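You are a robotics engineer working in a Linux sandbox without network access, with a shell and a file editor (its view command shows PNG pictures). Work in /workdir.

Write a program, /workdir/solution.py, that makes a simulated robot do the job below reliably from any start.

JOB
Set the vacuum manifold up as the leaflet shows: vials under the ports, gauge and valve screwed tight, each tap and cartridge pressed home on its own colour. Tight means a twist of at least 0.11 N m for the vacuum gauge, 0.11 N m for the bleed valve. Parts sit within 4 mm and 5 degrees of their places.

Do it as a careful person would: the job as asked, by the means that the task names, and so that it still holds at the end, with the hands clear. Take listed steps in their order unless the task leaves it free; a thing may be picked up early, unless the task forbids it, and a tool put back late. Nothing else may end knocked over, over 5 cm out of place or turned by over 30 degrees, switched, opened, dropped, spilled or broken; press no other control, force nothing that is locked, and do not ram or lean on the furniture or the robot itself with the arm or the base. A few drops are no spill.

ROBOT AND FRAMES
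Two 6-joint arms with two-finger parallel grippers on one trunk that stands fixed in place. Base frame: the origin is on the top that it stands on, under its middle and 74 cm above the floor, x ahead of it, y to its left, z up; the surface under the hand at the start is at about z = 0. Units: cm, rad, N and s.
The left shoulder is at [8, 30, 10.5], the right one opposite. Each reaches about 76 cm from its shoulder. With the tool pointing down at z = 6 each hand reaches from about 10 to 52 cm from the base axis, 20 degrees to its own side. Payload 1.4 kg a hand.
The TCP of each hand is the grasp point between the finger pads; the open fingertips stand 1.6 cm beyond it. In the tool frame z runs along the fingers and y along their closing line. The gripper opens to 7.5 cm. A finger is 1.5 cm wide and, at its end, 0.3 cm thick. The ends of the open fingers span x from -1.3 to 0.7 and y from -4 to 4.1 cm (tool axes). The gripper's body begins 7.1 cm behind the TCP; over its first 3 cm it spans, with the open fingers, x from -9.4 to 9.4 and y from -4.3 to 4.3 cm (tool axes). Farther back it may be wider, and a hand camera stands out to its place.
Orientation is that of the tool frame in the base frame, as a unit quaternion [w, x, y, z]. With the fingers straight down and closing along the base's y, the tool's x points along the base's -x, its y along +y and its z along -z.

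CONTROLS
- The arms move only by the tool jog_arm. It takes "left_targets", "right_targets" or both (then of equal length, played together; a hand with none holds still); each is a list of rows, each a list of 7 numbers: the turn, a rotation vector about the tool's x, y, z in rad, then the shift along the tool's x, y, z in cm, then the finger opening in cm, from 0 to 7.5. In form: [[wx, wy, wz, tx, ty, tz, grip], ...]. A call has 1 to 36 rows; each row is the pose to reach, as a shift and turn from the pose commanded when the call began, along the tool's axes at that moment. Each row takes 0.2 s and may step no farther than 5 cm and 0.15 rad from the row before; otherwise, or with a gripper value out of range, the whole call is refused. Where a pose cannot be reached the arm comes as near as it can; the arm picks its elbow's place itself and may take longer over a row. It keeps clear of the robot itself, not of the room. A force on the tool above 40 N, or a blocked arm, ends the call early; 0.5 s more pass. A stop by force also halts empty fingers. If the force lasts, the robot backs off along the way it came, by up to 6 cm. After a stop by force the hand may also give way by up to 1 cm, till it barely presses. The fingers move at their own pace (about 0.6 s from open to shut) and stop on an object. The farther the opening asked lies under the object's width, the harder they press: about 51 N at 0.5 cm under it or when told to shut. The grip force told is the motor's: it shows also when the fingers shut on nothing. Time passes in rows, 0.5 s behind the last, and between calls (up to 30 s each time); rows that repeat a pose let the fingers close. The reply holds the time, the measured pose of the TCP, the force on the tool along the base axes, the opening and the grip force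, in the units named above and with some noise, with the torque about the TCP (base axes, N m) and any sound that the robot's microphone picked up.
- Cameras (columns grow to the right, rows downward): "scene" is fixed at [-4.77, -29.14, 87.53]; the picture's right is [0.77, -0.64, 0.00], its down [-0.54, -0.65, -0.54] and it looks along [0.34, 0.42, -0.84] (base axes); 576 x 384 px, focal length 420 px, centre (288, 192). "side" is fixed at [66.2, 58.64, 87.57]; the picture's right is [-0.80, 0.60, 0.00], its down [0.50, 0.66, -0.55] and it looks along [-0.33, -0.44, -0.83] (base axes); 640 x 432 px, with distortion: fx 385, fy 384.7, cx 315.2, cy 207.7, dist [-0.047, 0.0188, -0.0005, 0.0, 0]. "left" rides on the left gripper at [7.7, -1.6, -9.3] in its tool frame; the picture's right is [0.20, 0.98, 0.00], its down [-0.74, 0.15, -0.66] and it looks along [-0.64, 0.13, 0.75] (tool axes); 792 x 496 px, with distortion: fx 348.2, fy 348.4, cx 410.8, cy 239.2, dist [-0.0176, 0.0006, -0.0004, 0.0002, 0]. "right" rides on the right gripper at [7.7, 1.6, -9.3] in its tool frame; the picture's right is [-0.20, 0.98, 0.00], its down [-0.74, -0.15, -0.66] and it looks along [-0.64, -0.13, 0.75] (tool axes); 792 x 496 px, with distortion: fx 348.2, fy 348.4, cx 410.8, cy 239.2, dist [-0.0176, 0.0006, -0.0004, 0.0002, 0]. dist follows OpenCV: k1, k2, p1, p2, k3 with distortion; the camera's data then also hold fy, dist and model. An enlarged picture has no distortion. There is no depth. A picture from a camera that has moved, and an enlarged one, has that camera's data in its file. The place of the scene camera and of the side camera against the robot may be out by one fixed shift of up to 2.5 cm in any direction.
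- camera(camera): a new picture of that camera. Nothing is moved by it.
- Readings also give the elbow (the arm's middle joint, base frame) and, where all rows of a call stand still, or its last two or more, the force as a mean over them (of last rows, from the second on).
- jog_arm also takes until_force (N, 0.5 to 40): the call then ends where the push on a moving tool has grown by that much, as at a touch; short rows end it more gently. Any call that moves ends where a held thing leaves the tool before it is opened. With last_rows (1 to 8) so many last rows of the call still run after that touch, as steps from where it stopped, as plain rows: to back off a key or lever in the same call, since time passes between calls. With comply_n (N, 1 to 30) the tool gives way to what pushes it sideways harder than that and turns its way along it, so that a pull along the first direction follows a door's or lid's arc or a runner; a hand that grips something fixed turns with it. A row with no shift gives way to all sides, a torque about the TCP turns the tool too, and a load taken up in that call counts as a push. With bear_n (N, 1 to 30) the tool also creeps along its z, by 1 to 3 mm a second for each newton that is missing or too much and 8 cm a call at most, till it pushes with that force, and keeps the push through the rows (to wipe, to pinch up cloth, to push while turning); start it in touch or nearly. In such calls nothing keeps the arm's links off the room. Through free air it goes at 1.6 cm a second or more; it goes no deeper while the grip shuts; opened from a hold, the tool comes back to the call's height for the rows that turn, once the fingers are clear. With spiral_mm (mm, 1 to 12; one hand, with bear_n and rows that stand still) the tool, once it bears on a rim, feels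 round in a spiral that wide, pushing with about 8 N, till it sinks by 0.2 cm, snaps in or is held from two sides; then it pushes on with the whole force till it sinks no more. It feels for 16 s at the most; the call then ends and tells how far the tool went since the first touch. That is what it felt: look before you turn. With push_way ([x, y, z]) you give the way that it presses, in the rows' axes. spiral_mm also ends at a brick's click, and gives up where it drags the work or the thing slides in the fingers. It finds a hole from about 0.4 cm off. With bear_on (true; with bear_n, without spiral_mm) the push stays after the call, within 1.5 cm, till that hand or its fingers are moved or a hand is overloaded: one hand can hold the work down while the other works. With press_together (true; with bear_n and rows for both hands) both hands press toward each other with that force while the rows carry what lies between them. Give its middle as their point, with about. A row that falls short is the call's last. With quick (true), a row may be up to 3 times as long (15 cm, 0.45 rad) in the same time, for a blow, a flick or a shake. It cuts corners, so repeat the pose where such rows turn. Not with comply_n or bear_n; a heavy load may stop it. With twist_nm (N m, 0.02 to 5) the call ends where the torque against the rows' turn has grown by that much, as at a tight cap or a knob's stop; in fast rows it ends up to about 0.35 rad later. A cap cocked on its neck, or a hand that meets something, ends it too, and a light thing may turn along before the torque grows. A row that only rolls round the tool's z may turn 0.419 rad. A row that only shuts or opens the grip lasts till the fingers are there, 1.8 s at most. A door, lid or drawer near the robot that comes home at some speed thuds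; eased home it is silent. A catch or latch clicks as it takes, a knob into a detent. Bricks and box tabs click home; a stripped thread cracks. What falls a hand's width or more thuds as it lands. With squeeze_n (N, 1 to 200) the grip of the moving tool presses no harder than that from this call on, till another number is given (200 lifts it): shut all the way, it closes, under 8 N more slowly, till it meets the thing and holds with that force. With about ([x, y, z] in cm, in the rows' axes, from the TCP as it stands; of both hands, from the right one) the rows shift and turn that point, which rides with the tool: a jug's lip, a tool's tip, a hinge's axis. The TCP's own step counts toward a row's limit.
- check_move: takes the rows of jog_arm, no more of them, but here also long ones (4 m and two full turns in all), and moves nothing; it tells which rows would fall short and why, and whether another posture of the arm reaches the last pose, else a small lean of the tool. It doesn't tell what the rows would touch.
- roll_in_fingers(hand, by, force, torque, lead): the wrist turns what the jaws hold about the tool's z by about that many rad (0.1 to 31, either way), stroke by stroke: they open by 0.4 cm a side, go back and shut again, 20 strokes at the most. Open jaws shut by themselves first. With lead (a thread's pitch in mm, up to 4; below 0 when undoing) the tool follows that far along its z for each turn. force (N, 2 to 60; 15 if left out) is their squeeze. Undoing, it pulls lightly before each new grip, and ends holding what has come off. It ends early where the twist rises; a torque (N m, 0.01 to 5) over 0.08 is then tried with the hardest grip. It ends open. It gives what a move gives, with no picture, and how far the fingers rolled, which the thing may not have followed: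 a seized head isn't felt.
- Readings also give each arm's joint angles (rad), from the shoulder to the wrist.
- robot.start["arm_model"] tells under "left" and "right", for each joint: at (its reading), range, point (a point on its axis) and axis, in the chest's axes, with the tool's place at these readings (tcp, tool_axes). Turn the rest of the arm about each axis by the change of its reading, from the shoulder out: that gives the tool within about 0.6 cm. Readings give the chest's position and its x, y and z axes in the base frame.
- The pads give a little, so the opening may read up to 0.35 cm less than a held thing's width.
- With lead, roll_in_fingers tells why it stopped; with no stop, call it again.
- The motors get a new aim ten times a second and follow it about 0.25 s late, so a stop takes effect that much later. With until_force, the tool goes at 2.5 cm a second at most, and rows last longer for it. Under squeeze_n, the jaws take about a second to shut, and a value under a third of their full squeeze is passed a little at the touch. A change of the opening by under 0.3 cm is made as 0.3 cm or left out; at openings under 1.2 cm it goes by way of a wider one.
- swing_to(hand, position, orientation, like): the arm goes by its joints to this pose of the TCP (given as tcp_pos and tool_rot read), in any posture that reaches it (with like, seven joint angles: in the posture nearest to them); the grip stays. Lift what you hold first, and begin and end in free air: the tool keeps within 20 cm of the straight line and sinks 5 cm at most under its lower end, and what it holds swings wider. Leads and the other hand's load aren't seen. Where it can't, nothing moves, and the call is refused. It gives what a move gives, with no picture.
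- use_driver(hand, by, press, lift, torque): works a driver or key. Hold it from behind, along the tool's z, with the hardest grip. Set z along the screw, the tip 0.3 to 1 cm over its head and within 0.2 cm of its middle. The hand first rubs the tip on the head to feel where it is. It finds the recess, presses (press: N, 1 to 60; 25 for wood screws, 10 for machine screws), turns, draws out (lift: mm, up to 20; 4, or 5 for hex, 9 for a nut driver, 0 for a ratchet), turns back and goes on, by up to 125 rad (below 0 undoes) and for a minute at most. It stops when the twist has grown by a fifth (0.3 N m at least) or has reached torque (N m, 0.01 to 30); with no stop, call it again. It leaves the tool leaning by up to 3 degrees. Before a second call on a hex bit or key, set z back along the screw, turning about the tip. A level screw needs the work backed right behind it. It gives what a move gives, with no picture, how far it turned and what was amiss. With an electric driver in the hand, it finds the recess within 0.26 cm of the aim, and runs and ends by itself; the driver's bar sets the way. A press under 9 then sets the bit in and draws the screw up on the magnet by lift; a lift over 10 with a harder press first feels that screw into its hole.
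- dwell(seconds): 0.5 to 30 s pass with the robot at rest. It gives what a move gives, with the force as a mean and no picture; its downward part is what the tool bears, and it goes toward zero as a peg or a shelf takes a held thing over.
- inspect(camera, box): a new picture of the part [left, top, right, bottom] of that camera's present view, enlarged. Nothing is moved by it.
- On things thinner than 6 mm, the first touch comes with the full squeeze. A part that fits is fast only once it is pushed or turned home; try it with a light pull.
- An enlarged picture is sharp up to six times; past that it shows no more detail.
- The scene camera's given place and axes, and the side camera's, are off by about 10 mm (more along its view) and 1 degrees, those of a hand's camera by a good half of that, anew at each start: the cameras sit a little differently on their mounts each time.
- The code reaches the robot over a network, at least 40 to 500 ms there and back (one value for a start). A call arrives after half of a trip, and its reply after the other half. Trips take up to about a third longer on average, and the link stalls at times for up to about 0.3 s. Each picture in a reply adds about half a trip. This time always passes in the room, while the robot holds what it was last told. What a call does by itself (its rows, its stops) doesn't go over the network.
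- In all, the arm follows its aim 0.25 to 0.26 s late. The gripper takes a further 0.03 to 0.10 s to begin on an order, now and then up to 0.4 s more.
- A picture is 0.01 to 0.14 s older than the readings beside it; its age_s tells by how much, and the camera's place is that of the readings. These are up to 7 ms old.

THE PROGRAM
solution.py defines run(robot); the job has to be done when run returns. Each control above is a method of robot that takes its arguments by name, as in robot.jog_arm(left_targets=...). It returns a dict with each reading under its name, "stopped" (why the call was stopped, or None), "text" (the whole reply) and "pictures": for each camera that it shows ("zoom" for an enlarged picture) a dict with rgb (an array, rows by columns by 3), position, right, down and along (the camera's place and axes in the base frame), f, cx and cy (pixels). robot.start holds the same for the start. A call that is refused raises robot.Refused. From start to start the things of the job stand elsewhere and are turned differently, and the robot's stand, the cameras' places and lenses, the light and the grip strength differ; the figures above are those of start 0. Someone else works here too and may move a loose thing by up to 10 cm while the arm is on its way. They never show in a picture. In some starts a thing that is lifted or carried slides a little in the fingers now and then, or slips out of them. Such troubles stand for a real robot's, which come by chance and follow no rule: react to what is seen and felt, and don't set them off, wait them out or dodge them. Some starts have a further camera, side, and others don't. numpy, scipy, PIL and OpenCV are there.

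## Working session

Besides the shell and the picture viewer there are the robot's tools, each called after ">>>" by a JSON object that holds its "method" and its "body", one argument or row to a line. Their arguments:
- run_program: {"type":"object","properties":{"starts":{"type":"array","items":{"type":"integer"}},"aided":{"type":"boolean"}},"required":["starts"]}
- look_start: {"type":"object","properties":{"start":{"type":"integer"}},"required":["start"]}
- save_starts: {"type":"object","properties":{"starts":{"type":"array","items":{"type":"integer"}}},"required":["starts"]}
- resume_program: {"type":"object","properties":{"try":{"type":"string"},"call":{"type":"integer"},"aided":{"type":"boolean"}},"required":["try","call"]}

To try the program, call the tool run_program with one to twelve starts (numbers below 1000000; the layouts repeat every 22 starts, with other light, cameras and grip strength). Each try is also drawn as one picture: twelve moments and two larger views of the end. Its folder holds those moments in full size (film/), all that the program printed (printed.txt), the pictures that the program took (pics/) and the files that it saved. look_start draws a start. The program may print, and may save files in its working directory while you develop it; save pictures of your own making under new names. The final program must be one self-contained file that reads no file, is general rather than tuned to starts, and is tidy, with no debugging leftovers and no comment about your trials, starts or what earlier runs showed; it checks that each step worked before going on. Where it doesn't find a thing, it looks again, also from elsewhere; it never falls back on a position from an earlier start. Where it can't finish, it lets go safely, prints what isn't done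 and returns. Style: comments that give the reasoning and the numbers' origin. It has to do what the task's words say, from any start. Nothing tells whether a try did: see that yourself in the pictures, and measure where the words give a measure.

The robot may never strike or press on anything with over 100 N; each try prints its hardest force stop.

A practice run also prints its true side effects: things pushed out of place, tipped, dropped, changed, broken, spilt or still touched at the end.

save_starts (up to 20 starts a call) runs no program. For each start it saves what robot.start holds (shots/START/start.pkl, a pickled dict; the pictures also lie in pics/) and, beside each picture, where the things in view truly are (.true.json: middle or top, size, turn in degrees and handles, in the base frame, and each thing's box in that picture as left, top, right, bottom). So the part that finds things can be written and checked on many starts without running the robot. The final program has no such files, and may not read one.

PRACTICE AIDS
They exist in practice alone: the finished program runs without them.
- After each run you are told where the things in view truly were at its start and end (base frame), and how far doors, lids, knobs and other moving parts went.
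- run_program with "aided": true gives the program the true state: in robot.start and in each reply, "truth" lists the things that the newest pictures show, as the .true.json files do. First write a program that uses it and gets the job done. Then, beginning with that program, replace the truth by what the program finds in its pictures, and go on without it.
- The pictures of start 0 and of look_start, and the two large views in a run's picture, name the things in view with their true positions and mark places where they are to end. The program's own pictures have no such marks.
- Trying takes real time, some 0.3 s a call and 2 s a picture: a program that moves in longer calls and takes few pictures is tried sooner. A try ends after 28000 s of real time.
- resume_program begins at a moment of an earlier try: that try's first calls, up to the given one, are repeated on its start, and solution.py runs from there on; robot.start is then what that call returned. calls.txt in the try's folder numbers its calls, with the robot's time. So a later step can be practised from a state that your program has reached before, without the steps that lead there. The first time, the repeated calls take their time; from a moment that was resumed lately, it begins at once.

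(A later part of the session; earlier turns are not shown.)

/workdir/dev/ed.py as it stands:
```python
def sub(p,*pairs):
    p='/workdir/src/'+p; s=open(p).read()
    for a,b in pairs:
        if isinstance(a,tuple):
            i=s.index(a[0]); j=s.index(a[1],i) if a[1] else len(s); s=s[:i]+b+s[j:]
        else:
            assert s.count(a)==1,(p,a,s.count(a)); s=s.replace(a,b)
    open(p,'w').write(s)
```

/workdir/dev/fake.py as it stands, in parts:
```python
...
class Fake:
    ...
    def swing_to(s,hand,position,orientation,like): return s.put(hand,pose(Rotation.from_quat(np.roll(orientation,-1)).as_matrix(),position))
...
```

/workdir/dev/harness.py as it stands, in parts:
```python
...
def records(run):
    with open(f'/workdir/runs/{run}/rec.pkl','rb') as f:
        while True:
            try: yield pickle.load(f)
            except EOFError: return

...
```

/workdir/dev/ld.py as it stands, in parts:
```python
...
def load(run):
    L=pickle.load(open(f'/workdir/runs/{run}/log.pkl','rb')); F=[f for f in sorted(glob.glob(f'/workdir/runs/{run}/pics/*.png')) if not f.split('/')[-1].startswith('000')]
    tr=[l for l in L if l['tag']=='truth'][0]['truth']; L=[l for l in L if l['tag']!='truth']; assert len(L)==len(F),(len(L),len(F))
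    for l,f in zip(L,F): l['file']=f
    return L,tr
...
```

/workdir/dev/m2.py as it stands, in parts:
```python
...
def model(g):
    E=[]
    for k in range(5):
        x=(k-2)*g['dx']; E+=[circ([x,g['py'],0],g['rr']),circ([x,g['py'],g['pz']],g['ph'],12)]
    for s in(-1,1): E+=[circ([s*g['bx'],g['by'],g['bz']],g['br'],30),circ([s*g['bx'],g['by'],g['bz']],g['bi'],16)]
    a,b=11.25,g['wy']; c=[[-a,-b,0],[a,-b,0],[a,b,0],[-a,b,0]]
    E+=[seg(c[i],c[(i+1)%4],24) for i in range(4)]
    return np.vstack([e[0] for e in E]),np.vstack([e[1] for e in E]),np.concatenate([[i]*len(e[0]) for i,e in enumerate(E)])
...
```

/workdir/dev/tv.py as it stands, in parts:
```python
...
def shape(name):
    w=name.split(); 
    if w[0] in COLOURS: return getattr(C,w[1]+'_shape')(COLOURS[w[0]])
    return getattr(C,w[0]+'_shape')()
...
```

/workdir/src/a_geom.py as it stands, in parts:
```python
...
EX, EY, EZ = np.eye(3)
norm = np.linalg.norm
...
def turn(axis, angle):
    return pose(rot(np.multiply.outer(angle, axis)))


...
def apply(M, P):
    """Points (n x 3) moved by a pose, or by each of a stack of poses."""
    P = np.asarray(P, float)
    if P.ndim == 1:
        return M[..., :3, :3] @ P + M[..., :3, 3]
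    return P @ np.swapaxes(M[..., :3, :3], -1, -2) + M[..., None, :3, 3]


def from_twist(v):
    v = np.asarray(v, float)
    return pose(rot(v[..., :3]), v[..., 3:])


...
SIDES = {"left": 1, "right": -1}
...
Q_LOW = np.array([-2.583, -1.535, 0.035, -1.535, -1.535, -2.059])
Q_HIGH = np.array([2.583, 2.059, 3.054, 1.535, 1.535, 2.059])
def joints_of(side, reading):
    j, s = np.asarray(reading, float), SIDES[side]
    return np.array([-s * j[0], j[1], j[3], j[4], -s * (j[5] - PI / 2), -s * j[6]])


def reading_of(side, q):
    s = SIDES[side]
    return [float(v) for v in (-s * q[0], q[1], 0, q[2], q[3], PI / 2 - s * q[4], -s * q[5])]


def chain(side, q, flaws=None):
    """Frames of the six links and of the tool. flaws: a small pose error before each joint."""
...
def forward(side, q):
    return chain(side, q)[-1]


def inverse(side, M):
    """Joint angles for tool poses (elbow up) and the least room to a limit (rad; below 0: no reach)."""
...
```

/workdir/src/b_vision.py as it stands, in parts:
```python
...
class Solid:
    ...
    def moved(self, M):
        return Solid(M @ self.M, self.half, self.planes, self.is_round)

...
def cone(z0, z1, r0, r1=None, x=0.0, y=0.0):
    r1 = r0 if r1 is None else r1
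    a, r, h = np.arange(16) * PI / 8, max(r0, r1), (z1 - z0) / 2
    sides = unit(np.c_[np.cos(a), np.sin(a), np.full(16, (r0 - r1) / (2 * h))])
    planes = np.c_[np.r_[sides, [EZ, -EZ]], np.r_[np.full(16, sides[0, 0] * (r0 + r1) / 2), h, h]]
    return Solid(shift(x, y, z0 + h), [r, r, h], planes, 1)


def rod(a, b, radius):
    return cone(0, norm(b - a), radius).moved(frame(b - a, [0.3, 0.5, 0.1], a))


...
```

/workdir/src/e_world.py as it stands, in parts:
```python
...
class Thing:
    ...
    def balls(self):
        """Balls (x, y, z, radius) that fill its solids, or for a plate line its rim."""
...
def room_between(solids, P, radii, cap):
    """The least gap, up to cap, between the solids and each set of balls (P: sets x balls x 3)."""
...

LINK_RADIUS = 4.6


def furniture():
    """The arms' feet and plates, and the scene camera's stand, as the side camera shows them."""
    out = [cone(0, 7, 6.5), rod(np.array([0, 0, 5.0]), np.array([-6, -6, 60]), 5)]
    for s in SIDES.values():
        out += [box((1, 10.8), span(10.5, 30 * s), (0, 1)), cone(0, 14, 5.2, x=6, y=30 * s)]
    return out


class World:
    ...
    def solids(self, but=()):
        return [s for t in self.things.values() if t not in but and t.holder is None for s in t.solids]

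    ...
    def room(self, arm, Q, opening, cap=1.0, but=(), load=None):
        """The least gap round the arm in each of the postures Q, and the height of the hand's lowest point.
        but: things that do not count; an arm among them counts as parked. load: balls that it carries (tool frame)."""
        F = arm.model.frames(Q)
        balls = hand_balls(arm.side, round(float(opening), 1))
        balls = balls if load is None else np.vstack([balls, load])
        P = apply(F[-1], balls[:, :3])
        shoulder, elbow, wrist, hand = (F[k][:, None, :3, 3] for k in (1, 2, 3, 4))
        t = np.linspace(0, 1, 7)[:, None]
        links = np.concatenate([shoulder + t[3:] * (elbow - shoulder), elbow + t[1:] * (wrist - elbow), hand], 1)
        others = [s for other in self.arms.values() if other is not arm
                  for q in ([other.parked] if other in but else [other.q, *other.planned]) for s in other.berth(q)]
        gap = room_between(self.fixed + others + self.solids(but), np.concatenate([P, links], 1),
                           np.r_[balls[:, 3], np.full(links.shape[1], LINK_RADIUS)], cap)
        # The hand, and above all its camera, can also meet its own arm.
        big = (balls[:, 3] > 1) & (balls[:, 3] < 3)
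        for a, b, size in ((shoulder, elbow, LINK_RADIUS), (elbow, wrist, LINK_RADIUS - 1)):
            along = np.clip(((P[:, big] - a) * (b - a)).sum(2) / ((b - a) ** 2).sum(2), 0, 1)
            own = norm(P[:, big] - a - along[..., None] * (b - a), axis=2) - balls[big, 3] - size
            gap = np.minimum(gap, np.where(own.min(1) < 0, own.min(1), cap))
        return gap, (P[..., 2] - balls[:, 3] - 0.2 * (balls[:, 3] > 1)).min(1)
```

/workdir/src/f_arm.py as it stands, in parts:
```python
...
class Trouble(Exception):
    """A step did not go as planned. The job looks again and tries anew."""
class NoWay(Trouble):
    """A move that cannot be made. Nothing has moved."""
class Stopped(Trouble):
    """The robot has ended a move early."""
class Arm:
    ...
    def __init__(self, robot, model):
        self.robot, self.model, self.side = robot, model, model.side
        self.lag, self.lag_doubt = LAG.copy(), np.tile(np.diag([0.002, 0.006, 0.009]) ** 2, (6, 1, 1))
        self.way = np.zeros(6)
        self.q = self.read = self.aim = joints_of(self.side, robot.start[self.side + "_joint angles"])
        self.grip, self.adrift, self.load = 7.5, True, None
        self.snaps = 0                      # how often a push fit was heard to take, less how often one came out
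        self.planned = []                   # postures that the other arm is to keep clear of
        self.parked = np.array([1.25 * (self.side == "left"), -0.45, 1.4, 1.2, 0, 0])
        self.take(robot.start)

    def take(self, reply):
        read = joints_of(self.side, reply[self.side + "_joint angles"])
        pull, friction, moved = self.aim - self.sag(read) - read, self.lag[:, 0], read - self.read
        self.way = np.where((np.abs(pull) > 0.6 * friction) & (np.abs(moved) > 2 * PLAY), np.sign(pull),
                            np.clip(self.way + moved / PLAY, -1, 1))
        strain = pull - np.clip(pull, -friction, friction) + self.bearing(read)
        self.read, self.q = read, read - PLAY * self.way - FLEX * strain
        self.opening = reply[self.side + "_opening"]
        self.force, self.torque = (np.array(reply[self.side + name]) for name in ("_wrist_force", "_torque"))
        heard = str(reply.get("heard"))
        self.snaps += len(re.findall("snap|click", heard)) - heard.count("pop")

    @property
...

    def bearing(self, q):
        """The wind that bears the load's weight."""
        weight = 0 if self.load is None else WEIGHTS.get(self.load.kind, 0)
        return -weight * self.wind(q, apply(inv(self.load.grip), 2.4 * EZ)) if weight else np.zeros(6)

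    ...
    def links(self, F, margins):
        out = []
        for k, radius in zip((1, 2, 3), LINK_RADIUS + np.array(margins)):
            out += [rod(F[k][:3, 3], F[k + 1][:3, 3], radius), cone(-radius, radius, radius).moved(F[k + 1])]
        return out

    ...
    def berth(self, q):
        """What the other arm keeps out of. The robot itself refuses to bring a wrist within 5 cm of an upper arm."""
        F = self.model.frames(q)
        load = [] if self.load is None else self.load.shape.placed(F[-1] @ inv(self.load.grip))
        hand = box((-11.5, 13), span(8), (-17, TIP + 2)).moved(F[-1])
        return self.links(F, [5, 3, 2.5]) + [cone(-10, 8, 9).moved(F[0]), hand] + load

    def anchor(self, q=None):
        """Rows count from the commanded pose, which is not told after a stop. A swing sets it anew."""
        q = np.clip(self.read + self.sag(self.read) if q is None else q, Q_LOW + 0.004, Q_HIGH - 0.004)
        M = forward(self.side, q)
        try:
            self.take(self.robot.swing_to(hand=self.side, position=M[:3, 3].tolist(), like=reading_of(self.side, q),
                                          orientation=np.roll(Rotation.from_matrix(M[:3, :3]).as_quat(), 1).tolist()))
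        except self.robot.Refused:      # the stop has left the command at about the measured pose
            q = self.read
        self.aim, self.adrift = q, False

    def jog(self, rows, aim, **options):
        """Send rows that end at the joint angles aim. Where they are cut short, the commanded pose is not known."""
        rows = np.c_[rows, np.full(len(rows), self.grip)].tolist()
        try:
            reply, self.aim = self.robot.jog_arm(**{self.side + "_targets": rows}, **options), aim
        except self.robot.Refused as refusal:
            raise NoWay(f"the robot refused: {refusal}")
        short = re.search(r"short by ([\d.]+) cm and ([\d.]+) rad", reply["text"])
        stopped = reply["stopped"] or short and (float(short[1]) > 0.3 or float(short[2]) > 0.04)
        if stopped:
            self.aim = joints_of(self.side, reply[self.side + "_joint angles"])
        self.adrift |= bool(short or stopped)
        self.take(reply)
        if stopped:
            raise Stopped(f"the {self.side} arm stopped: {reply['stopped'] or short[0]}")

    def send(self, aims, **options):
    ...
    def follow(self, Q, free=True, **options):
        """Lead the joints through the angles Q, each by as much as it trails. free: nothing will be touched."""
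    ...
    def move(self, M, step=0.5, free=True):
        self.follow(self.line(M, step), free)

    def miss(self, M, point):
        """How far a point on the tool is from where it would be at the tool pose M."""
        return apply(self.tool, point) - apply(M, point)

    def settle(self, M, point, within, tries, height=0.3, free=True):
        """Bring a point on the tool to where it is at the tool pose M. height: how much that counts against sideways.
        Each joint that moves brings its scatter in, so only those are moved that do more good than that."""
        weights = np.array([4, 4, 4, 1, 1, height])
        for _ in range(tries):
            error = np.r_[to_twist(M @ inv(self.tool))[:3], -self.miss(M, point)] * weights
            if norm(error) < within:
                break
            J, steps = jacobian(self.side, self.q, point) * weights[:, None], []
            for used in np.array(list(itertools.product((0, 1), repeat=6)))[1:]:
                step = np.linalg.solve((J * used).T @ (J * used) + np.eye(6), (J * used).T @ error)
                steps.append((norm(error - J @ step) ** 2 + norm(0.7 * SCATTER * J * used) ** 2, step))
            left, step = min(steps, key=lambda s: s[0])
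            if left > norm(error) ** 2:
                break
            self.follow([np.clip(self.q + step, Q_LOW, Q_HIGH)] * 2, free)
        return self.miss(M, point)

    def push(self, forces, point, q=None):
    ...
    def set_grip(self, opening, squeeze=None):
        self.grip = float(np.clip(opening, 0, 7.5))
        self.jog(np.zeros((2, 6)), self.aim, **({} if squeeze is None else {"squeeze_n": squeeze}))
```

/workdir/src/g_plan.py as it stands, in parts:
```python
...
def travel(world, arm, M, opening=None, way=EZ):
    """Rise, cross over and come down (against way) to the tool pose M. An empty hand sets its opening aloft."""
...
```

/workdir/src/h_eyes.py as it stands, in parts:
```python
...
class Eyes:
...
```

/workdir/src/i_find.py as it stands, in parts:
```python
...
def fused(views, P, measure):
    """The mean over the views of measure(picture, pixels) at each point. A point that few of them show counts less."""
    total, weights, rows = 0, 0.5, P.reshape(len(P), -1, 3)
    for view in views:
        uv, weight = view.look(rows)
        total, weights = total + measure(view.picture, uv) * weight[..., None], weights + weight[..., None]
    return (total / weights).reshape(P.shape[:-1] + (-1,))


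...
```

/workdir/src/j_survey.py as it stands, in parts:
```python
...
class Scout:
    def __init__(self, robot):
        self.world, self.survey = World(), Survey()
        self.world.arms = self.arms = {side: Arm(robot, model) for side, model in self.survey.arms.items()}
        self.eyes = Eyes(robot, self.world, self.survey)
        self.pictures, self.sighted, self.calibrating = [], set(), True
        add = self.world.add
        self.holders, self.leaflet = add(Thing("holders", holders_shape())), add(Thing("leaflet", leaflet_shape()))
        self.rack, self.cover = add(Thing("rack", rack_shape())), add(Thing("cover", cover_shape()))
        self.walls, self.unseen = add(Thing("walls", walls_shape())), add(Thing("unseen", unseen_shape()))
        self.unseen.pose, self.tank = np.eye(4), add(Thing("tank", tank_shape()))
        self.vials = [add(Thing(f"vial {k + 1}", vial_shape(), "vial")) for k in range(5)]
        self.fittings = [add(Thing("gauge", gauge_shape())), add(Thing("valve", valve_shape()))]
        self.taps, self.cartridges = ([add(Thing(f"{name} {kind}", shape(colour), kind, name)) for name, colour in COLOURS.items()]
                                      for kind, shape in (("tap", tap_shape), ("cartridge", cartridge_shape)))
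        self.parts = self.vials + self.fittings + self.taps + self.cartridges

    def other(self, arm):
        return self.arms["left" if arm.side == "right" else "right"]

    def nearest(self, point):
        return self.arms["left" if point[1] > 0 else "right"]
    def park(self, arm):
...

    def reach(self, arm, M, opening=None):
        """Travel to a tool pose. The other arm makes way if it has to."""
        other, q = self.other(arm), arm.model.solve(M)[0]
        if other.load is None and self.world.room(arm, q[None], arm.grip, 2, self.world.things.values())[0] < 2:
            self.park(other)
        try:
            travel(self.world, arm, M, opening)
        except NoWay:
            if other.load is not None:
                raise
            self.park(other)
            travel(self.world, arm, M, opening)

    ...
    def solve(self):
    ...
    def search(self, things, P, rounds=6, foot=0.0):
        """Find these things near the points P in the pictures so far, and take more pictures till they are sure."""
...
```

```bash
cd /workdir/dev; cat > q2.py <<'E'
from harness import *
from m_job import *
import re
for d in sorted(glob.glob('/workdir/runs/01[45]_start*')):
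    if not os.path.exists(d+'/rec.pkl'): continue
    prev=None; last=-9
    for r in records(d.split('/')[-1]):
        o=r[3]
        if r[1]=='jog_arm':
            side='left' if 'left_targets' in r[2] else 'right'; q=joints_of(side,o[side+'_joint angles'])
            m=re.search(r"\(row (\d+): the arm would meet the robot's body",o['text'])
            if m and r[0]-last>6:
                rows=np.array(r[2][side+'_targets']); M=forward(side,prev[side])@from_twist(rows[int(m[1])-1,:6]); qa=inverse(side,M)[0]
                print(d[-11:],r[0],side,'q',prev[side],'aim',qa,'tcp',M[:3,3].round(0))
            if m: last=r[0]
        if side_ok:=('left_joint angles' in o): prev={s:joints_of(s,o[s+'_joint angles']) for s in SIDES}
E
python q2.py; grep -n "Q_LOW\b.*=" ../src/*.py | head -3; grep -n "^def frames\|^def forward\|^def chain" -A22 ../src/a_geom.py | head -60; grep -n "^MOUNTS" -A6 ../src/*.py
```

```text
014_start33 769 left q [-0.72 -0.65  2.22  0.97 -0.04 -0.16] aim [-0.71 -0.69  2.28  0.95 -0.04 -0.16] tcp [21. 17. 14.]
014_start36 377 left q [-0.99 -0.3   1.8   1.36 -0.21  0.22] aim [-1.84 -0.2   2.09  1.36 -0.87  1.29] tcp [16.  8. 19.]
014_start39 934 left q [-0.01 -0.64  2.26  0.87  0.46  0.47] aim [-0.02 -0.64  2.3   0.92  0.43  0.48] tcp [26. 25. 14.]
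014_start41 810 right q [ 1.74 -0.33  2.62  1.33  1.08 -0.98] aim [ 1.74 -0.32  2.63  1.27  0.99 -0.99] tcp [ 20. -20.  12.]
014_start41 1051 right q [ 1.77 -0.46  2.65  1.09  1.15 -1.39] aim [ 1.77 -0.44  2.67  1.06  1.05 -1.37] tcp [ 20. -16.  12.]
015_start44 276 left q [-1.55 -0.07  2.62  1.29 -1.34  0.84] aim [-1.54 -0.07  2.66  1.16 -1.12  0.86] tcp [23. 21. 11.]
015_start46 294 left q [-0.76 -0.67  2.7   0.38  0.19  0.15] aim [-0.77 -0.63  2.72  0.35  0.16  0.12] tcp [21. 13.  4.]
015_start50 182 left q [-2.15 -0.39  1.2  -0.65 -0.83  0.01] aim [-2.39  0.31  0.6  -0.84 -0.53 -0.64] tcp [-13.   4.  78.]
015_start52 363 left q [ 0.34 -0.76  2.54  0.61  1.03  0.67] aim [ 0.34 -0.74  2.56  0.65  0.99  0.68] tcp [28. 25. 13.]
015_start54 200 left q [-0.06 -0.85  2.69  0.45  1.32  0.72] aim [-0.07 -0.81  2.74  0.64  1.14  0.76] tcp [19. 15.  9.]
../src/a_geom.py:136:Q_LOW = np.array([-2.583, -1.535, 0.035, -1.535, -1.535, -2.059])
150:def chain(side, q, flaws=None):
151-    """Frames of the six links and of the tool. flaws: a small pose error before each joint."""
152-    q = np.asarray(q, float)
153-    frames, M = [], np.eye(4)
154-    for j, axis in enumerate(AXES):
155-        step = shift(LINKS[j] * [1, SIDES[side], 1])
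156-        J = np.zeros(q.shape[:-1] + (4, 4))
157-        a, b = (axis + 1) % 3, (axis + 2) % 3
158-        J[..., axis, axis] = J[..., 3, 3] = 1
159-        J[..., a, a] = J[..., b, b] = np.cos(q[..., j])
160-        J[..., b, a] = np.sin(q[..., j])
161-        J[..., a, b] = -J[..., b, a]
162-        M = M @ (step if flaws is None else step @ flaws[j]) @ J
163-        frames.append(M)
164-    return frames + [M @ shift(TCP_OFFSET)]
165-
166-
167:def forward(side, q):
168-    return chain(side, q)[-1]
169-
170-
171-def inverse(side, M):
172-    """Joint angles for tool poses (elbow up) and the least room to a limit (rad; below 0: no reach)."""
173-    R = M[..., :3, :3]
174-    W = M[..., :3, 3] - R @ TCP_OFFSET - LINKS[0] * [1, SIDES[side], 1]
175-    yaw = np.arctan2(W[..., 1], W[..., 0])
176-    c, s = np.cos(yaw), np.sin(yaw)
177-    ahead = c[..., None] * R[..., 0, :] + s[..., None] * R[..., 1, :]      # rows of R in the arm's plane
178-    across = c[..., None] * R[..., 1, :] - s[..., None] * R[..., 0, :]
179-    swing = -np.arcsin(np.clip(across[..., 2], -1, 1))
180-    pitch = (np.arctan2(ahead[..., 2], R[..., 2, 2]) + 1.2) % (2 * PI) - 1.2
181-    roll = np.arctan2(across[..., 0], across[..., 1])
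182-    r = np.hypot(W[..., 0], W[..., 1]) - LINKS[1, 0] - WRIST * np.sin(pitch)
183-    h = W[..., 2] - WRIST * np.cos(pitch)
184-    cos = (r * r + h * h - UPPER ** 2 - FORE ** 2) / (2 * UPPER * FORE)
185-    bend = np.arccos(np.clip(cos, -1, 1))
186-    shoulder = np.arctan2(r, h) - np.arctan2(FORE * np.sin(bend), UPPER + FORE * np.cos(bend))
187-    q = np.stack([yaw, shoulder, bend + FORE_BEND, pitch - shoulder - bend - FORE_BEND, swing, roll], -1)
188-    room = np.minimum(q - Q_LOW, Q_HIGH - q).min(-1)
189-    # A nearly straight elbow, or a wrist near the base axis, makes the joints race: count both as limits.
../src/d_calib.py:11:MOUNTS = {"left": from_twist([-0.600, -0.488, 1.3035, 7.77, -1.59, -9.345]),
../src/d_calib.py-12-          "right": from_twist([-0.516, -0.631, 1.6895, 7.79, 1.60, -9.24])}
../src/d_calib.py-13-
../src/d_calib.py-14-
../src/d_calib.py-15-def flaw_prior():
../src/d_calib.py-16-    """Each flaw's mean and spread: a joint's zero is off by degrees, a link hardly at all, and all arms sag alike."""
../src/d_calib.py-17-    sizes = [np.r_[np.radians([0.4, 0.5, 2.0]), 0.5, 0.5, 0.4]]
```

```bash
cd /workdir/dev; sed -n 128,149p ../src/a_geom.py; cat > q2.py <<'E'
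from harness import *
from m_job import *
import re
pos=[];neg=[]
for d in sorted(glob.glob('/workdir/runs/01[2345]_start*')):
    if not os.path.exists(d+'/rec.pkl'): continue
    aim={}
    for r in records(d.split('/')[-1]):
        o=r[3]
        if 'left_joint angles' not in o: continue
        if r[1]=='swing_to':
            aim[r[2]['hand']]=forward(r[2]['hand'],joints_of(r[2]['hand'],r[2]['like']))
        if r[1]=='jog_arm':
            side='left' if 'left_targets' in r[2] else 'right'
            if side in aim:
                rows=np.array(r[2][side+'_targets']); M=aim[side]@from_twist(rows[:,:6]); Q=inverse(side,M)[0]
                m=re.search(r"\(row (\d+): the arm would meet the robot's body; short by ([\d.]+)",o['text'])
                if m: pos.append((side,Q[int(m[1])-1],float(m[2]),d[-11:],r[0]))
                elif 'short by' not in o['text'] and not o['stopped']: neg+=[(side,q) for q in Q]
                aim[side]=M[-1]
                if 'short by' in o['text']: del aim[side]
            if o['stopped']: aim={}
pickle.dump((pos,neg),open('/tmp/body.pkl','wb')); print(len(pos),len(neg))
for s,q,b,d,c in pos:
    F=chain(s,q); base=np.array([6,30*SIDES[s],0]); R=turn(EZ,-q[0])[:3,:3]
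    print(d,c,s[0],b,q,'wrist',(R@(F[3][:3,3]-base)).round(0),'F4',(R@(F[4][:3,3]-base)).round(0),'tcp',(R@(F[-1][:3,3]-base)).round(0),'abs',F[4][:3,3].round(0))
E
python q2.py
```

```text
# ======================================================================================

SIDES = {"left": 1, "right": -1}
UPPER, FORE, FORE_BEND, WRIST = 26.4, 25.224, 0.2402, 7.4
TCP_OFFSET = np.array([4.4, 0, 16.63])                  # from where the last two axes cross
LINKS = np.array([[6, 30, 10.5], [2, 0, 0], [0, 0, UPPER],
                  [-FORE * np.sin(FORE_BEND), 0, FORE * np.cos(FORE_BEND)], [0, 0, WRIST], [0, 0, 0]])
AXES = [2, 1, 1, 1, 0, 2]
Q_LOW = np.array([-2.583, -1.535, 0.035, -1.535, -1.535, -2.059])
Q_HIGH = np.array([2.583, 2.059, 3.054, 1.535, 1.535, 2.059])


def joints_of(side, reading):
    j, s = np.asarray(reading, float), SIDES[side]
    return np.array([-s * j[0], j[1], j[3], j[4], -s * (j[5] - PI / 2), -s * j[6]])


def reading_of(side, q):
    s = SIDES[side]
    return [float(v) for v in (-s * q[0], q[1], 0, q[2], q[3], PI / 2 - s * q[4], -s * q[5])]


30 96871
014_start33 769 l 0.4 [-0.7  -0.61  2.39  1.3  -0.05 -0.14] wrist [12.  0. 33.] F4 [13.  0. 26.] tcp [9. 0. 9.] abs [16. 22. 26.]
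014_start36 377 l 0.5 [-1.84 -0.2   2.13  1.33 -0.88  1.31] wrist [22. -0. 33.] F4 [21. -0. 26.] tcp [19. 16. 19.] abs [ 0. 10. 26.]
014_start39 936 l 2.0 [-0.03 -0.64  2.38  1.09  0.41  0.44] wrist [11.  0. 34.] F4 [14.  0. 27.] tcp [15. -5. 10.] abs [20. 30. 27.]
014_start39 938 l 0.9 [-0.07 -0.62  2.36  1.09  0.39  0.42] wrist [12.  0. 34.] F4 [14. -0. 27.] tcp [15. -5. 10.] abs [20. 29. 27.]
014_start39 940 l 1.9 [-0.06 -0.59  2.36  1.13  0.37  0.42] wrist [13.  0. 34.] F4 [14. -0. 26.] tcp [14. -4. 10.] abs [20. 29. 26.]
014_start39 942 l 0.8 [-0.03 -0.62  2.36  1.08  0.4   0.43] wrist [12.  0. 34.] F4 [14. -0. 27.] tcp [15. -5. 10.] abs [20. 30. 27.]
014_start41 810 r 0.6 [ 1.74 -0.32  2.64  1.21  0.87 -1.  ] wrist [16.  0. 23.] F4 [13.  0. 16.] tcp [  8. -15.  10.] abs [  4. -17.  16.]
014_start41 812 r 1.2 [ 1.74 -0.31  2.65  1.2   0.84 -1.  ] wrist [16. -0. 23.] F4 [13. -0. 16.] tcp [  8. -15.   9.] abs [  4. -17.  16.]
014_start41 1051 r 0.4 [ 1.77 -0.42  2.7   1.04  0.9  -1.36] wrist [14. -0. 23.] F4 [12. -0. 16.] tcp [ 10. -16.   9.] abs [  4. -18.  16.]
014_start41 1053 r 0.7 [ 1.77 -0.42  2.7   1.03  0.91 -1.37] wrist [14. -0. 23.] F4 [13. -0. 16.] tcp [ 10. -16.   9.] abs [  4. -18.  16.]
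015_start44 276 l 0.6 [-1.55 -0.05  2.66  1.1  -1.    0.82] wrist [18.  0. 19.] F4 [14.  0. 13.] tcp [ 8. 16.  9.] abs [ 6. 16. 13.]
015_start44 278 l 1.2 [-1.55 -0.04  2.67  1.1  -0.99  0.8 ] wrist [18.  0. 19.] F4 [14.  0. 12.] tcp [ 8. 16.  9.] abs [ 6. 16. 12.]
015_start44 280 l 0.4 [-1.56 -0.04  2.66  1.14 -1.03  0.77] wrist [18. -0. 19.] F4 [14. -0. 13.] tcp [ 8. 16. 10.] abs [ 6. 16. 13.]
015_start44 282 l 0.6 [-1.56 -0.07  2.66  1.16 -1.02  0.81] wrist [18. -0. 19.] F4 [14. -0. 13.] tcp [ 8. 16. 10.] abs [ 6. 16. 13.]
015_start44 284 l 1.1 [-1.57 -0.05  2.67  1.13 -1.01  0.76] wrist [18. -0. 19.] F4 [14. -0. 13.] tcp [ 8. 16.  9.] abs [ 6. 16. 13.]
015_start44 286 l 1.0 [-1.58  0.02  2.66  1.13 -1.02  0.66] wrist [19. -0. 18.] F4 [14. -0. 12.] tcp [ 8. 16.  9.] abs [ 6. 16. 12.]
015_start46 294 l 0.3 [-0.78 -0.64  2.73  0.33  0.17  0.13] wrist [11.  0. 25.] F4 [15. -0. 19.] tcp [23. -2.  4.] abs [17. 19. 19.]
015_start46 296 l 1.2 [-0.78 -0.62  2.76  0.29  0.2   0.12] wrist [11.  0. 24.] F4 [15.  0. 18.] tcp [23. -3.  3.] abs [17. 19. 18.]
015_start50 182 l 2.4 [-2.41  0.38  0.49 -0.8  -0.5  -0.65] wrist [26.  0. 55.] F4 [27.  0. 63.] tcp [32.  6. 78.] abs [-14.  12.  63.]
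015_start50 184 l 1.1 [-2.    0.01  0.88 -0.59 -0.09 -0.62] wrist [17.  0. 57.] F4 [20.  0. 64.] tcp [28. -1. 79.] abs [-2. 12. 64.]
015_start52 365 l 1.6 [ 0.33 -0.74  2.6   0.76  0.91  0.68] wrist [ 9. -0. 29.] F4 [13. -0. 22.] tcp [ 16. -11.  10.] abs [18. 34. 22.]
015_start52 367 l 1.4 [ 0.33 -0.74  2.6   0.77  0.91  0.69] wrist [ 9. -0. 29.] F4 [13. -0. 22.] tcp [ 16. -11.  10.] abs [18. 34. 22.]
015_start52 369 l 2.4 [ 0.33 -0.74  2.61  0.79  0.89  0.7 ] wrist [ 9. -0. 28.] F4 [13. -0. 22.] tcp [ 16. -11.   9.] abs [18. 34. 22.]
015_start52 371 l 1.8 [ 0.33 -0.73  2.6   0.79  0.89  0.7 ] wrist [10. -0. 29.] F4 [13. -0. 22.] tcp [ 16. -11.  10.] abs [18. 34. 22.]
015_start52 373 l 0.5 [ 0.34 -0.75  2.6   0.74  0.94  0.7 ] wrist [ 9. -0. 29.] F4 [13.  0. 23.] tcp [ 17. -12.  11.] abs [18. 34. 23.]
015_start52 375 l 2.1 [ 0.34 -0.76  2.62  0.78  0.91  0.7 ] wrist [ 9.  0. 28.] F4 [13.  0. 22.] tcp [ 16. -11.   9.] abs [18. 34. 22.]
015_start52 377 l 2.2 [ 0.33 -0.76  2.61  0.79  0.89  0.71] wrist [ 9. -0. 29.] F4 [13. -0. 22.] tcp [ 16. -11.   9.] abs [18. 34. 22.]
015_start54 200 l 1.2 [-0.07 -0.81  2.79  0.7   1.05  0.72] wrist [ 8.  0. 24.] F4 [11.  0. 18.] tcp [ 13. -13.   7.] abs [17. 29. 18.]
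015_start54 202 l 1.6 [-0.06 -0.82  2.81  0.7   1.05  0.74] wrist [ 8. -0. 24.] F4 [11. -0. 17.] tcp [ 12. -13.   6.] abs [17. 29. 17.]
015_start54 204 l 1.7 [-0.06 -0.82  2.82  0.71  1.05  0.74] wrist [ 8.  0. 24.] F4 [11.  0. 17.] tcp [ 12. -13.   6.] abs [17. 29. 17.]
```

```bash
cd /workdir/dev; cat > q3.py <<'E'
from harness import *
from m_job import *
pos,neg=pickle.load(open('/tmp/body.pkl','rb'))
def seg(P,a,b):
    t=np.clip(((P-a)*(b-a)).sum(-1)/((b-a)**2).sum(-1),0,1); return norm(P-a-t[...,None]*(b-a),axis=-1)
def feats(side,Q):
    F=chain(side,Q); T=F[-1]; out={}
    pts={'wrist':F[3][:,:3,3],'F4':F[4][:,:3,3],'elbow':F[2][:,:3,3]}
    for n,p in dict(tcp=(0,0,0),body=(0,0,-7),motor=(-4.4,0,-10),rail=(-9,0,-8),cam=(9,-2*SIDES[side],-11)).items(): pts[n]=apply(T,np.array(p,float))
    base=np.array([6,30*SIDES[side],0.]); o=np.zeros_like(pts['F4'])
    segs={'upper':(F[1][:,:3,3],F[2][:,:3,3]),'foot':(base+o,base+o+[0,0,10.5]),'pole':(o,o+[0,0,90])}
    for a,P in pts.items():
        for b,(u,v) in segs.items():
            if (a,b)!=('elbow','upper'): out[a+'-'+b]=seg(P,u,v)
    return out
N={}
for s in SIDES:
    for k,v in feats(s,np.array([q for x,q in neg if x==s])).items(): N.setdefault(k,[]).append(v)
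N={k:np.concatenate(v) for k,v in N.items()}
print({k:(round(v.min(),1),round(np.sort(v)[30],1)) for k,v in N.items()})
last=None
for s,q,b,d,c in pos:
    f=feats(s,q[None]); r=sorted(((N[k]<v[0]).sum(),k,round(v[0],1)) for k,v in f.items())
    print(d[-6:],c,b,' '.join(f'{k}={v}({n})' for n,k,v in r[:4]))
E
python q3.py
```

```text
{'wrist-upper': (np.float64(10.2), np.float64(12.0)), 'wrist-foot': (np.float64(12.0), np.float64(13.8)), 'wrist-pole': (np.float64(5.7), np.float64(6.2)), 'F4-upper': (np.float64(10.2), np.float64(11.0)), 'F4-foot': (np.float64(12.2), np.float64(12.9)), 'F4-pole': (np.float64(5.5), np.float64(6.0)), 'elbow-foot': (np.float64(24.8), np.float64(24.9)), 'elbow-pole': (np.float64(13.5), np.float64(14.1)), 'tcp-upper': (np.float64(7.6), np.float64(9.6)), 'tcp-foot': (np.float64(9.5), np.float64(11.3)), 'tcp-pole': (np.float64(2.2), np.float64(9.0)), 'body-upper': (np.float64(6.5), np.float64(9.8)), 'body-foot': (np.float64(7.8), np.float64(11.3)), 'body-pole': (np.float64(6.9), np.float64(10.1)), 'motor-upper': (np.float64(9.0), np.float64(10.4)), 'motor-foot': (np.float64(10.8), np.float64(12.2)), 'motor-pole': (np.float64(8.8), np.float64(9.2)), 'rail-upper': (np.float64(9.1), np.float64(9.3)), 'rail-foot': (np.float64(10.3), np.float64(11.1)), 'rail-pole': (np.float64(5.2), np.float64(5.6)), 'cam-upper': (np.float64(5.2), np.float64(6.3)), 'cam-foot': (np.float64(6.7), np.float64(8.3)), 'cam-pole': (np.float64(2.9), np.float64(6.4))}
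tart33 769 0.4 cam-upper=4.8(0) tcp-foot=9.4(0) tcp-upper=7.6(0) body-upper=8.6(13)
tart36 377 0.5 motor-pole=10.5(346) body-pole=13.5(361) wrist-pole=8.9(521) F4-pole=9.8(671)
tart39 936 2.0 cam-foot=6.7(0) cam-upper=4.7(0) body-upper=12.5(204) body-foot=14.3(220)
tart39 938 0.9 cam-upper=5.1(0) cam-foot=7.2(3) body-upper=12.9(284) body-foot=14.7(291)
tart39 940 1.9 cam-upper=4.8(0) cam-foot=7.3(6) body-upper=12.3(166) body-foot=14.1(196)
tart39 942 0.8 cam-upper=5.1(0) cam-foot=7.1(3) body-upper=13.0(295) body-foot=14.8(300)
tart41 810 0.6 motor-upper=10.6(39) motor-foot=12.4(43) rail-foot=12.5(184) F4-upper=12.1(186)
tart41 812 1.2 motor-upper=10.6(39) motor-foot=12.4(43) body-foot=13.8(168) F4-upper=12.2(193)
tart41 1051 0.4 motor-upper=11.1(60) motor-foot=12.9(74) F4-foot=13.5(126) F4-upper=11.7(142)
tart41 1053 0.7 motor-upper=11.2(71) motor-foot=13.0(87) F4-foot=13.6(131) F4-upper=11.8(152)
tart44 276 0.6 motor-upper=11.7(139) motor-foot=13.5(150) F4-upper=12.3(215) F4-foot=14.4(237)
tart44 278 1.2 motor-upper=11.5(106) motor-foot=13.2(116) F4-upper=12.1(186) body-foot=14.1(195)
tart44 280 0.4 motor-upper=11.5(105) motor-foot=13.2(117) F4-upper=12.0(175) F4-foot=14.1(195)
tart44 282 0.6 motor-upper=11.4(95) motor-foot=13.2(109) F4-upper=12.0(175) F4-foot=14.1(194)
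tart44 284 1.1 motor-upper=11.4(100) motor-foot=13.2(111) F4-upper=12.0(177) body-foot=14.0(187)
tart44 286 1.0 motor-upper=11.7(125) motor-foot=13.3(128) body-foot=13.8(168) body-upper=12.4(179)
tart46 294 0.3 cam-foot=8.9(53) wrist-upper=15.3(144) wrist-foot=17.7(147) cam-upper=8.2(268)
tart46 296 1.2 cam-foot=8.8(51) wrist-upper=14.7(112) wrist-foot=17.0(120) cam-upper=8.6(396)
tart50 182 2.4 tcp-pole=14.4(727) rail-pole=11.7(1559) motor-pole=15.4(2199) body-pole=17.3(2893)
tart50 184 1.1 body-pole=9.5(21) tcp-pole=8.2(26) motor-pole=10.4(327) F4-pole=12.3(1418)
tart52 365 1.6 cam-foot=7.2(3) cam-upper=5.5(4) wrist-foot=20.4(497) body-foot=15.5(559)
tart52 367 1.4 cam-foot=7.2(3) cam-upper=5.5(4) wrist-foot=20.4(491) body-foot=15.4(520)
tart52 369 2.4 cam-foot=6.7(0) cam-upper=5.1(0) body-upper=13.2(341) body-foot=15.0(350)
tart52 371 1.8 cam-upper=5.4(2) cam-foot=7.2(3) body-upper=13.6(490) body-foot=15.4(504)
tart52 373 0.5 cam-foot=8.0(15) cam-upper=6.2(29) wrist-foot=20.6(530) elbow-foot=25.1(566)
tart52 375 2.1 cam-upper=5.3(2) cam-foot=6.8(3) body-upper=13.2(348) body-foot=15.0(354)
tart52 377 2.2 cam-upper=5.2(0) cam-foot=6.8(3) body-upper=13.2(352) body-foot=15.0(363)
tart54 200 1.2 cam-foot=5.0(0) cam-upper=6.8(40) F4-foot=13.2(58) wrist-foot=15.9(80)
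tart54 202 1.6 cam-foot=4.6(0) F4-foot=12.6(9) F4-upper=11.0(23) wrist-foot=15.4(60)
tart54 204 1.7 cam-foot=4.5(0) F4-foot=12.5(5) F4-upper=10.9(18) wrist-foot=15.3(59)
```

```bash
cd /workdir/src; cat > /tmp/e1.py <<'E'
import sys; sys.path.insert(0,'/workdir/dev')
from ed import sub
sub('f_arm.py',
('''        self.snaps = 0                      # how often a push fit was heard to take, less how often one came out
''','''        self.mate = None                    # the other arm
        self.snaps = self.pops = 0          # how often a push fit was heard to take, and to come out, as this arm moved
'''),
('''        heard = str(reply.get("heard"))
        self.snaps += len(re.findall("snap|click", heard)) - heard.count("pop")
''','''
    def note(self, reply):
        """Take in the reply to a move. A stop sets the commanded pose of both arms to the measured one."""
        for arm in (self, self.mate):
            if reply["stopped"]:
                arm.aim, arm.adrift = joints_of(arm.side, reply[arm.side + "_joint angles"]), True
            arm.take(reply)
        heard = str(reply.get("heard"))
        self.snaps, self.pops = self.snaps + heard.count("snap"), self.pops + heard.count("pop")
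'''),
(('''    def bearing(self, q):''','''    def bearing(self, q):'''),'''    def is_cramped(self, Q):
        """Whether the robot would refuse these postures, as the hand's camera or motor comes near the arm's foot."""
        camera, motor = np.moveaxis(apply(forward(self.side, Q), [[9, -2 * SIDES[self.side], -11], [-4.4, 0, -10]]), -2, 0)
        foot = cone(0, 12, 1e-3, x=6, y=30 * SIDES[self.side])
        return (foot.gap(camera) < 9) | (foot.gap(motor) < 13.6)

    def bearing(self, q):'''),
('''        return self.links(F, [5, 3, 2.5]) + [cone(-10, 8, 9).moved(F[0]), hand] + load''',
 '''        return self.links(F, [3, 3, 2.5]) + [cone(-10, 8, 7).moved(F[0]), hand] + load'''),
(('''        M = forward(self.side, q)
        try:
            self.take(self.robot.swing_to''','''        self.aim, self.adrift = q, False
'''),'''        M, self.aim, self.adrift = forward(self.side, q), q, False
        try:
            self.note(self.robot.swing_to(hand=self.side, position=M[:3, 3].tolist(), like=reading_of(self.side, q),
                                          orientation=np.roll(Rotation.from_matrix(M[:3, :3]).as_quat(), 1).tolist()))
        except self.robot.Refused:      # the stop has left the command at about the measured pose
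            self.aim = self.read
'''),
(('''        short = re.search(r"short by''','''or short[0]}")
'''),'''        self.note(reply)
        short = re.search(r"short by ([\\d.]+) cm and ([\\d.]+) rad", reply["text"])
        self.adrift |= bool(short)
        if reply["stopped"] or short and (float(short[1]) > 0.3 or float(short[2]) > 0.04):
            self.aim = self.read
            raise Stopped(f"the {self.side} arm stopped: {reply['stopped'] or short[0]}")
'''),
('''            self.follow([np.clip(self.q + step, Q_LOW, Q_HIGH)] * 2, free)
        return self.miss(M, point)''','''            self.follow([np.clip(self.q + step, Q_LOW, Q_HIGH)] * 2, free)
            self.adrift |= free and norm(self.miss(M, point)) > 0.45      # the command cannot be where it is thought to be
        return self.miss(M, point)'''),
('''        self.jog(np.zeros((2, 6)), self.aim, **({} if squeeze is None else {"squeeze_n": squeeze}))''',
'''        for _ in range(2):      # a stop halts the fingers too
            if self.adrift:
                self.anchor()
            with contextlib.suppress(Stopped):
                return self.jog(np.zeros((2, 6)), self.aim, **({} if squeeze is None else {"squeeze_n": squeeze}))'''),
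)
sub('e_world.py',
('''LINK_RADIUS = 4.6
''','''LINK_RADIUS = 4.6
# Round the upper arm, the forearm and the wrist. The forearm is felt to lean on things that are 7 cm from its axis.
LINK_BALLS = np.r_[np.full(4, 5.5), np.full(6, 7.2), 5.4]
'''),
('''    out = [cone(0, 7, 6.5), rod(np.array([0, 0, 5.0]), np.array([-6, -6, 60]), 5)]''',
 '''    out = [cone(0, 7, 6.5), cone(7, 90, 5.5), rod(np.array([0, 0, 5.0]), np.array([-6, -6, 60]), 5)]'''),
('''        gap = room_between(self.fixed + others + self.solids(but), np.concatenate([P, links], 1),
                           np.r_[balls[:, 3], np.full(links.shape[1], LINK_RADIUS)], cap)''',
'''        solids = self.fixed + others + self.solids(but)
        gap = room_between(solids, np.concatenate([P, links], 1), np.r_[balls[:, 3], LINK_BALLS], cap)'''),
)
sub('j_survey.py',
('''        self.eyes = Eyes(robot, self.world, self.survey)
''','''        self.arms["left"].mate, self.arms["right"].mate = self.arms["right"], self.arms["left"]
        self.eyes = Eyes(robot, self.world, self.survey)
'''),
('''    def other(self, arm):
        return self.arms["left" if arm.side == "right" else "right"]

''',''),
(('''        other, q = self.other(arm), arm.model.solve(M)[0]''','''            travel(self.world, arm, M, opening)

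    def go'''),'''        def gap():
            return self.world.room(arm, arm.model.solve(M)[0][None], arm.grip, 2, self.world.things.values())[0]

        if arm.mate.load is None and gap() < 2:
            self.park(arm.mate)
        for last in (False, True):
            try:
                if gap() < -0.5:
                    raise NoWay(f"the {arm.mate.side} arm is in the way")
                return travel(self.world, arm, M, opening)
            except NoWay:
                if last or arm.mate.load is not None:
                    raise
                self.park(arm.mate)

    def go'''),
)
sub('i_find.py',('''    total, weights, rows = 0, 0.5, P.reshape(len(P), -1, 3)
''','''    total, weights, rows = 0, 0.5, P.reshape(len(P), -1, 3)
    if not views:
        raise Trouble("no picture shows the place")
'''))
E
python /tmp/e1.py; sed -i 's/self\.other(arm)/arm.mate/g' *.py; grep -n "other(" *.py ../dev/*.py | head; grep -n "fused(" *.py; grep -n "^import\|^from" a_geom.py; sed -n 195,289p j_survey.py
```

```text
i_find.py:47:def fused(views, P, measure):
i_find.py:105:    maps = np.array([ndimage.gaussian_filter(fused(views, apply(M, grid), edge_directions)[..., 0], 0.6) for M in planes])
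i_find.py:142:    field = fused(views, P, lambda picture, uv: np.clip(picture.at(uv)[..., 3:], -10, 25)).mean(2)[..., 0]
i_find.py:205:    return fused(views, P[None], paint_at)[..., PAINTS.index(thing.colour or kind.paint)].mean()
i_find.py:268:    cloud = fused(near, cells, paint_at)[..., PAINTS.index(thing.colour or kind.paint)]
i_find.py:314:    clouds = fused(views, P, paint_at)
1:import collections
2:import contextlib
3:import functools
4:import itertools
5:import os
6:import re
9:import cv2
10:import numpy as np
11:from scipy import fft, ndimage
12:from scipy.optimize import least_squares
13:from scipy.spatial.transform import Rotation
    def look_at(self, P, count, **options):
        arm = self.nearest(P.mean(0))
        if norm(arm.mate.tool[:2, 3] - P.mean(0)[:2]) < 35:
            self.park(arm.mate)
        for _ in range(count):
            self.covering_view(arm, P, **options)

    def views(self, but=()):
        return [View(p, self.world.screens(p, but)) for p in self.pictures]

    def find_big(self, thing, low, high, foot):
        thing.pose = None
        views = self.views()
        if thing is self.leaflet:       # it stands behind the holders
            guesses = [self.holders.pose @ flat(x, y, yaw) for x in (15.5, 19) for y in (22, 25, 28) for yaw in (-0.05, 0.05)]
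        else:
            guesses = tank_guesses(views, low, high) if thing is self.tank else plate_guesses(thing, views, low, high, foot)
        if thing is self.tank and thing.last_pose is not None:
            guesses.append(thing.last_pose)
        result = fit_big(thing, guesses, views, self.world)
        if result.score < 0.6 and thing.kind in ("rack", "cover") and not foot and norm(high - low) < 90:
            guesses = fallen_guesses(thing, views, (low + high) * [0.5, 0.5, 0] + 8 * EZ)
            fallen = fit_big(thing, guesses, views, self.world, False)
            result = fallen if fallen.score > result.score + 0.05 else result
        log("big", thing.name, round(result.score, 2), result.seen, result.pose is not None and (result.pose[:2, 3], round(np.degrees(yaw_of(result.pose)))))  #dev
        if result.score > 0.3:
            thing.pose, thing.score = result.pose, result.score

    def search(self, things, P, rounds=6, foot=0.0):
        """Find these things near the points P in the pictures so far, and take more pictures till they are sure."""
        low, high = np.r_[P.min(0)[:2] - 5, 0.6], np.r_[P.max(0)[:2] + 5, P[:, 2].max() + 6.3]
        big, parts = ([t for t in things if (t.kind in KINDS) == small] for small in (False, True))
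        for thing in things:
            thing.pose = None
        for thing in big:
            for k in range(rounds):
                self.find_big(thing, low - 8, high + 8, foot)
                if thing.pose is not None and (k or thing.score > 0.6):
                    break
                if thing.pose is None:
                    for side in SIDES:
                        self.look_over(P, side, 2)
                else:       # once it is roughly known, picture all its corners at once
                    corners = apply(thing.pose, np.vstack([apply(s.M, lattice(-s.half, s.half, 2 * s.half.min()).reshape(-1, 3))
                                                           for s in thing.shape.solids[:4 - 3 * (thing is self.leaflet)]]))
                    self.look_at(corners[::len(corners) // 60 + 1], 2, distance=(30, 45), elevation=(30, 70), but=[thing])
            if self.calibrating and thing in (self.rack, self.cover) and thing.pose is not None:
                thing.mark = Mark(thing.pose)
                for picture in self.pictures:
                    self.sight(thing, picture)
                self.solve()
        if self.tank.pose is not None and self.leaflet.pose is not None:
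            self.unseen.pose = None
        for k in range(rounds):
            unsure = [t for t in parts if t.pose is None or (t.score < SURE and k < 2)]
            if not unsure:
                break
            for thing in unsure:
                thing.pose = None
            hints = find_parts(self.world, self.views(), unsure, low, high)
            log("parts", [(t.name, None if t.pose is None else round(float(t.score), 2)) for t in unsure if t.score < SURE or t.pose is None], len(hints))  #dev
            missing = any(t.pose is None for t in parts)
            if k == rounds - 1 or (k and not missing):
                break
            hints.sort(key=lambda point: point[1])
            while hints:        # one picture serves all places near each other
                near = [point for point in hints if norm(point - hints[0]) < 16]
                hints = [point for point in hints if norm(point - hints[0]) >= 16]
                self.look_at(np.vstack([point + [[0, 0, 0.8], [0.7, 0, 0.3], [-0.7, 0, 0.3]] for point in near]), 2,
                             distance=(19, 28), but=[t for t in parts if t.score < SURE])
            for side in SIDES if missing and k else ():
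                self.look_over(P, side, 2)

    def look_over(self, P, side, count):
        own = P[P[:, 1] * SIDES[side] > -3]
        if len(own):
            self.look_at(own, count)

    def look_round(self):
        self.find_holders()
        P = self.bench_points()
        for side in ("right", "left"):
            arm = self.arms[side]
            for _ in range(4):
                self.calibration_view(arm)
            self.look_over(P, side, 2 + (P[:, 1] * SIDES[side] > -3).sum() // 150)
            for _ in range(5):
                self.calibration_view(arm)
            if side == "right":
                self.park(arm)
        for picture in self.pictures:
            for thing in (self.holders, self.cover):
                self.sight(thing, picture)
        self.solve()
        self.search([self.leaflet, self.tank, self.rack] + [self.cover] * (self.cover.pose is None) + self.parts, P)
```

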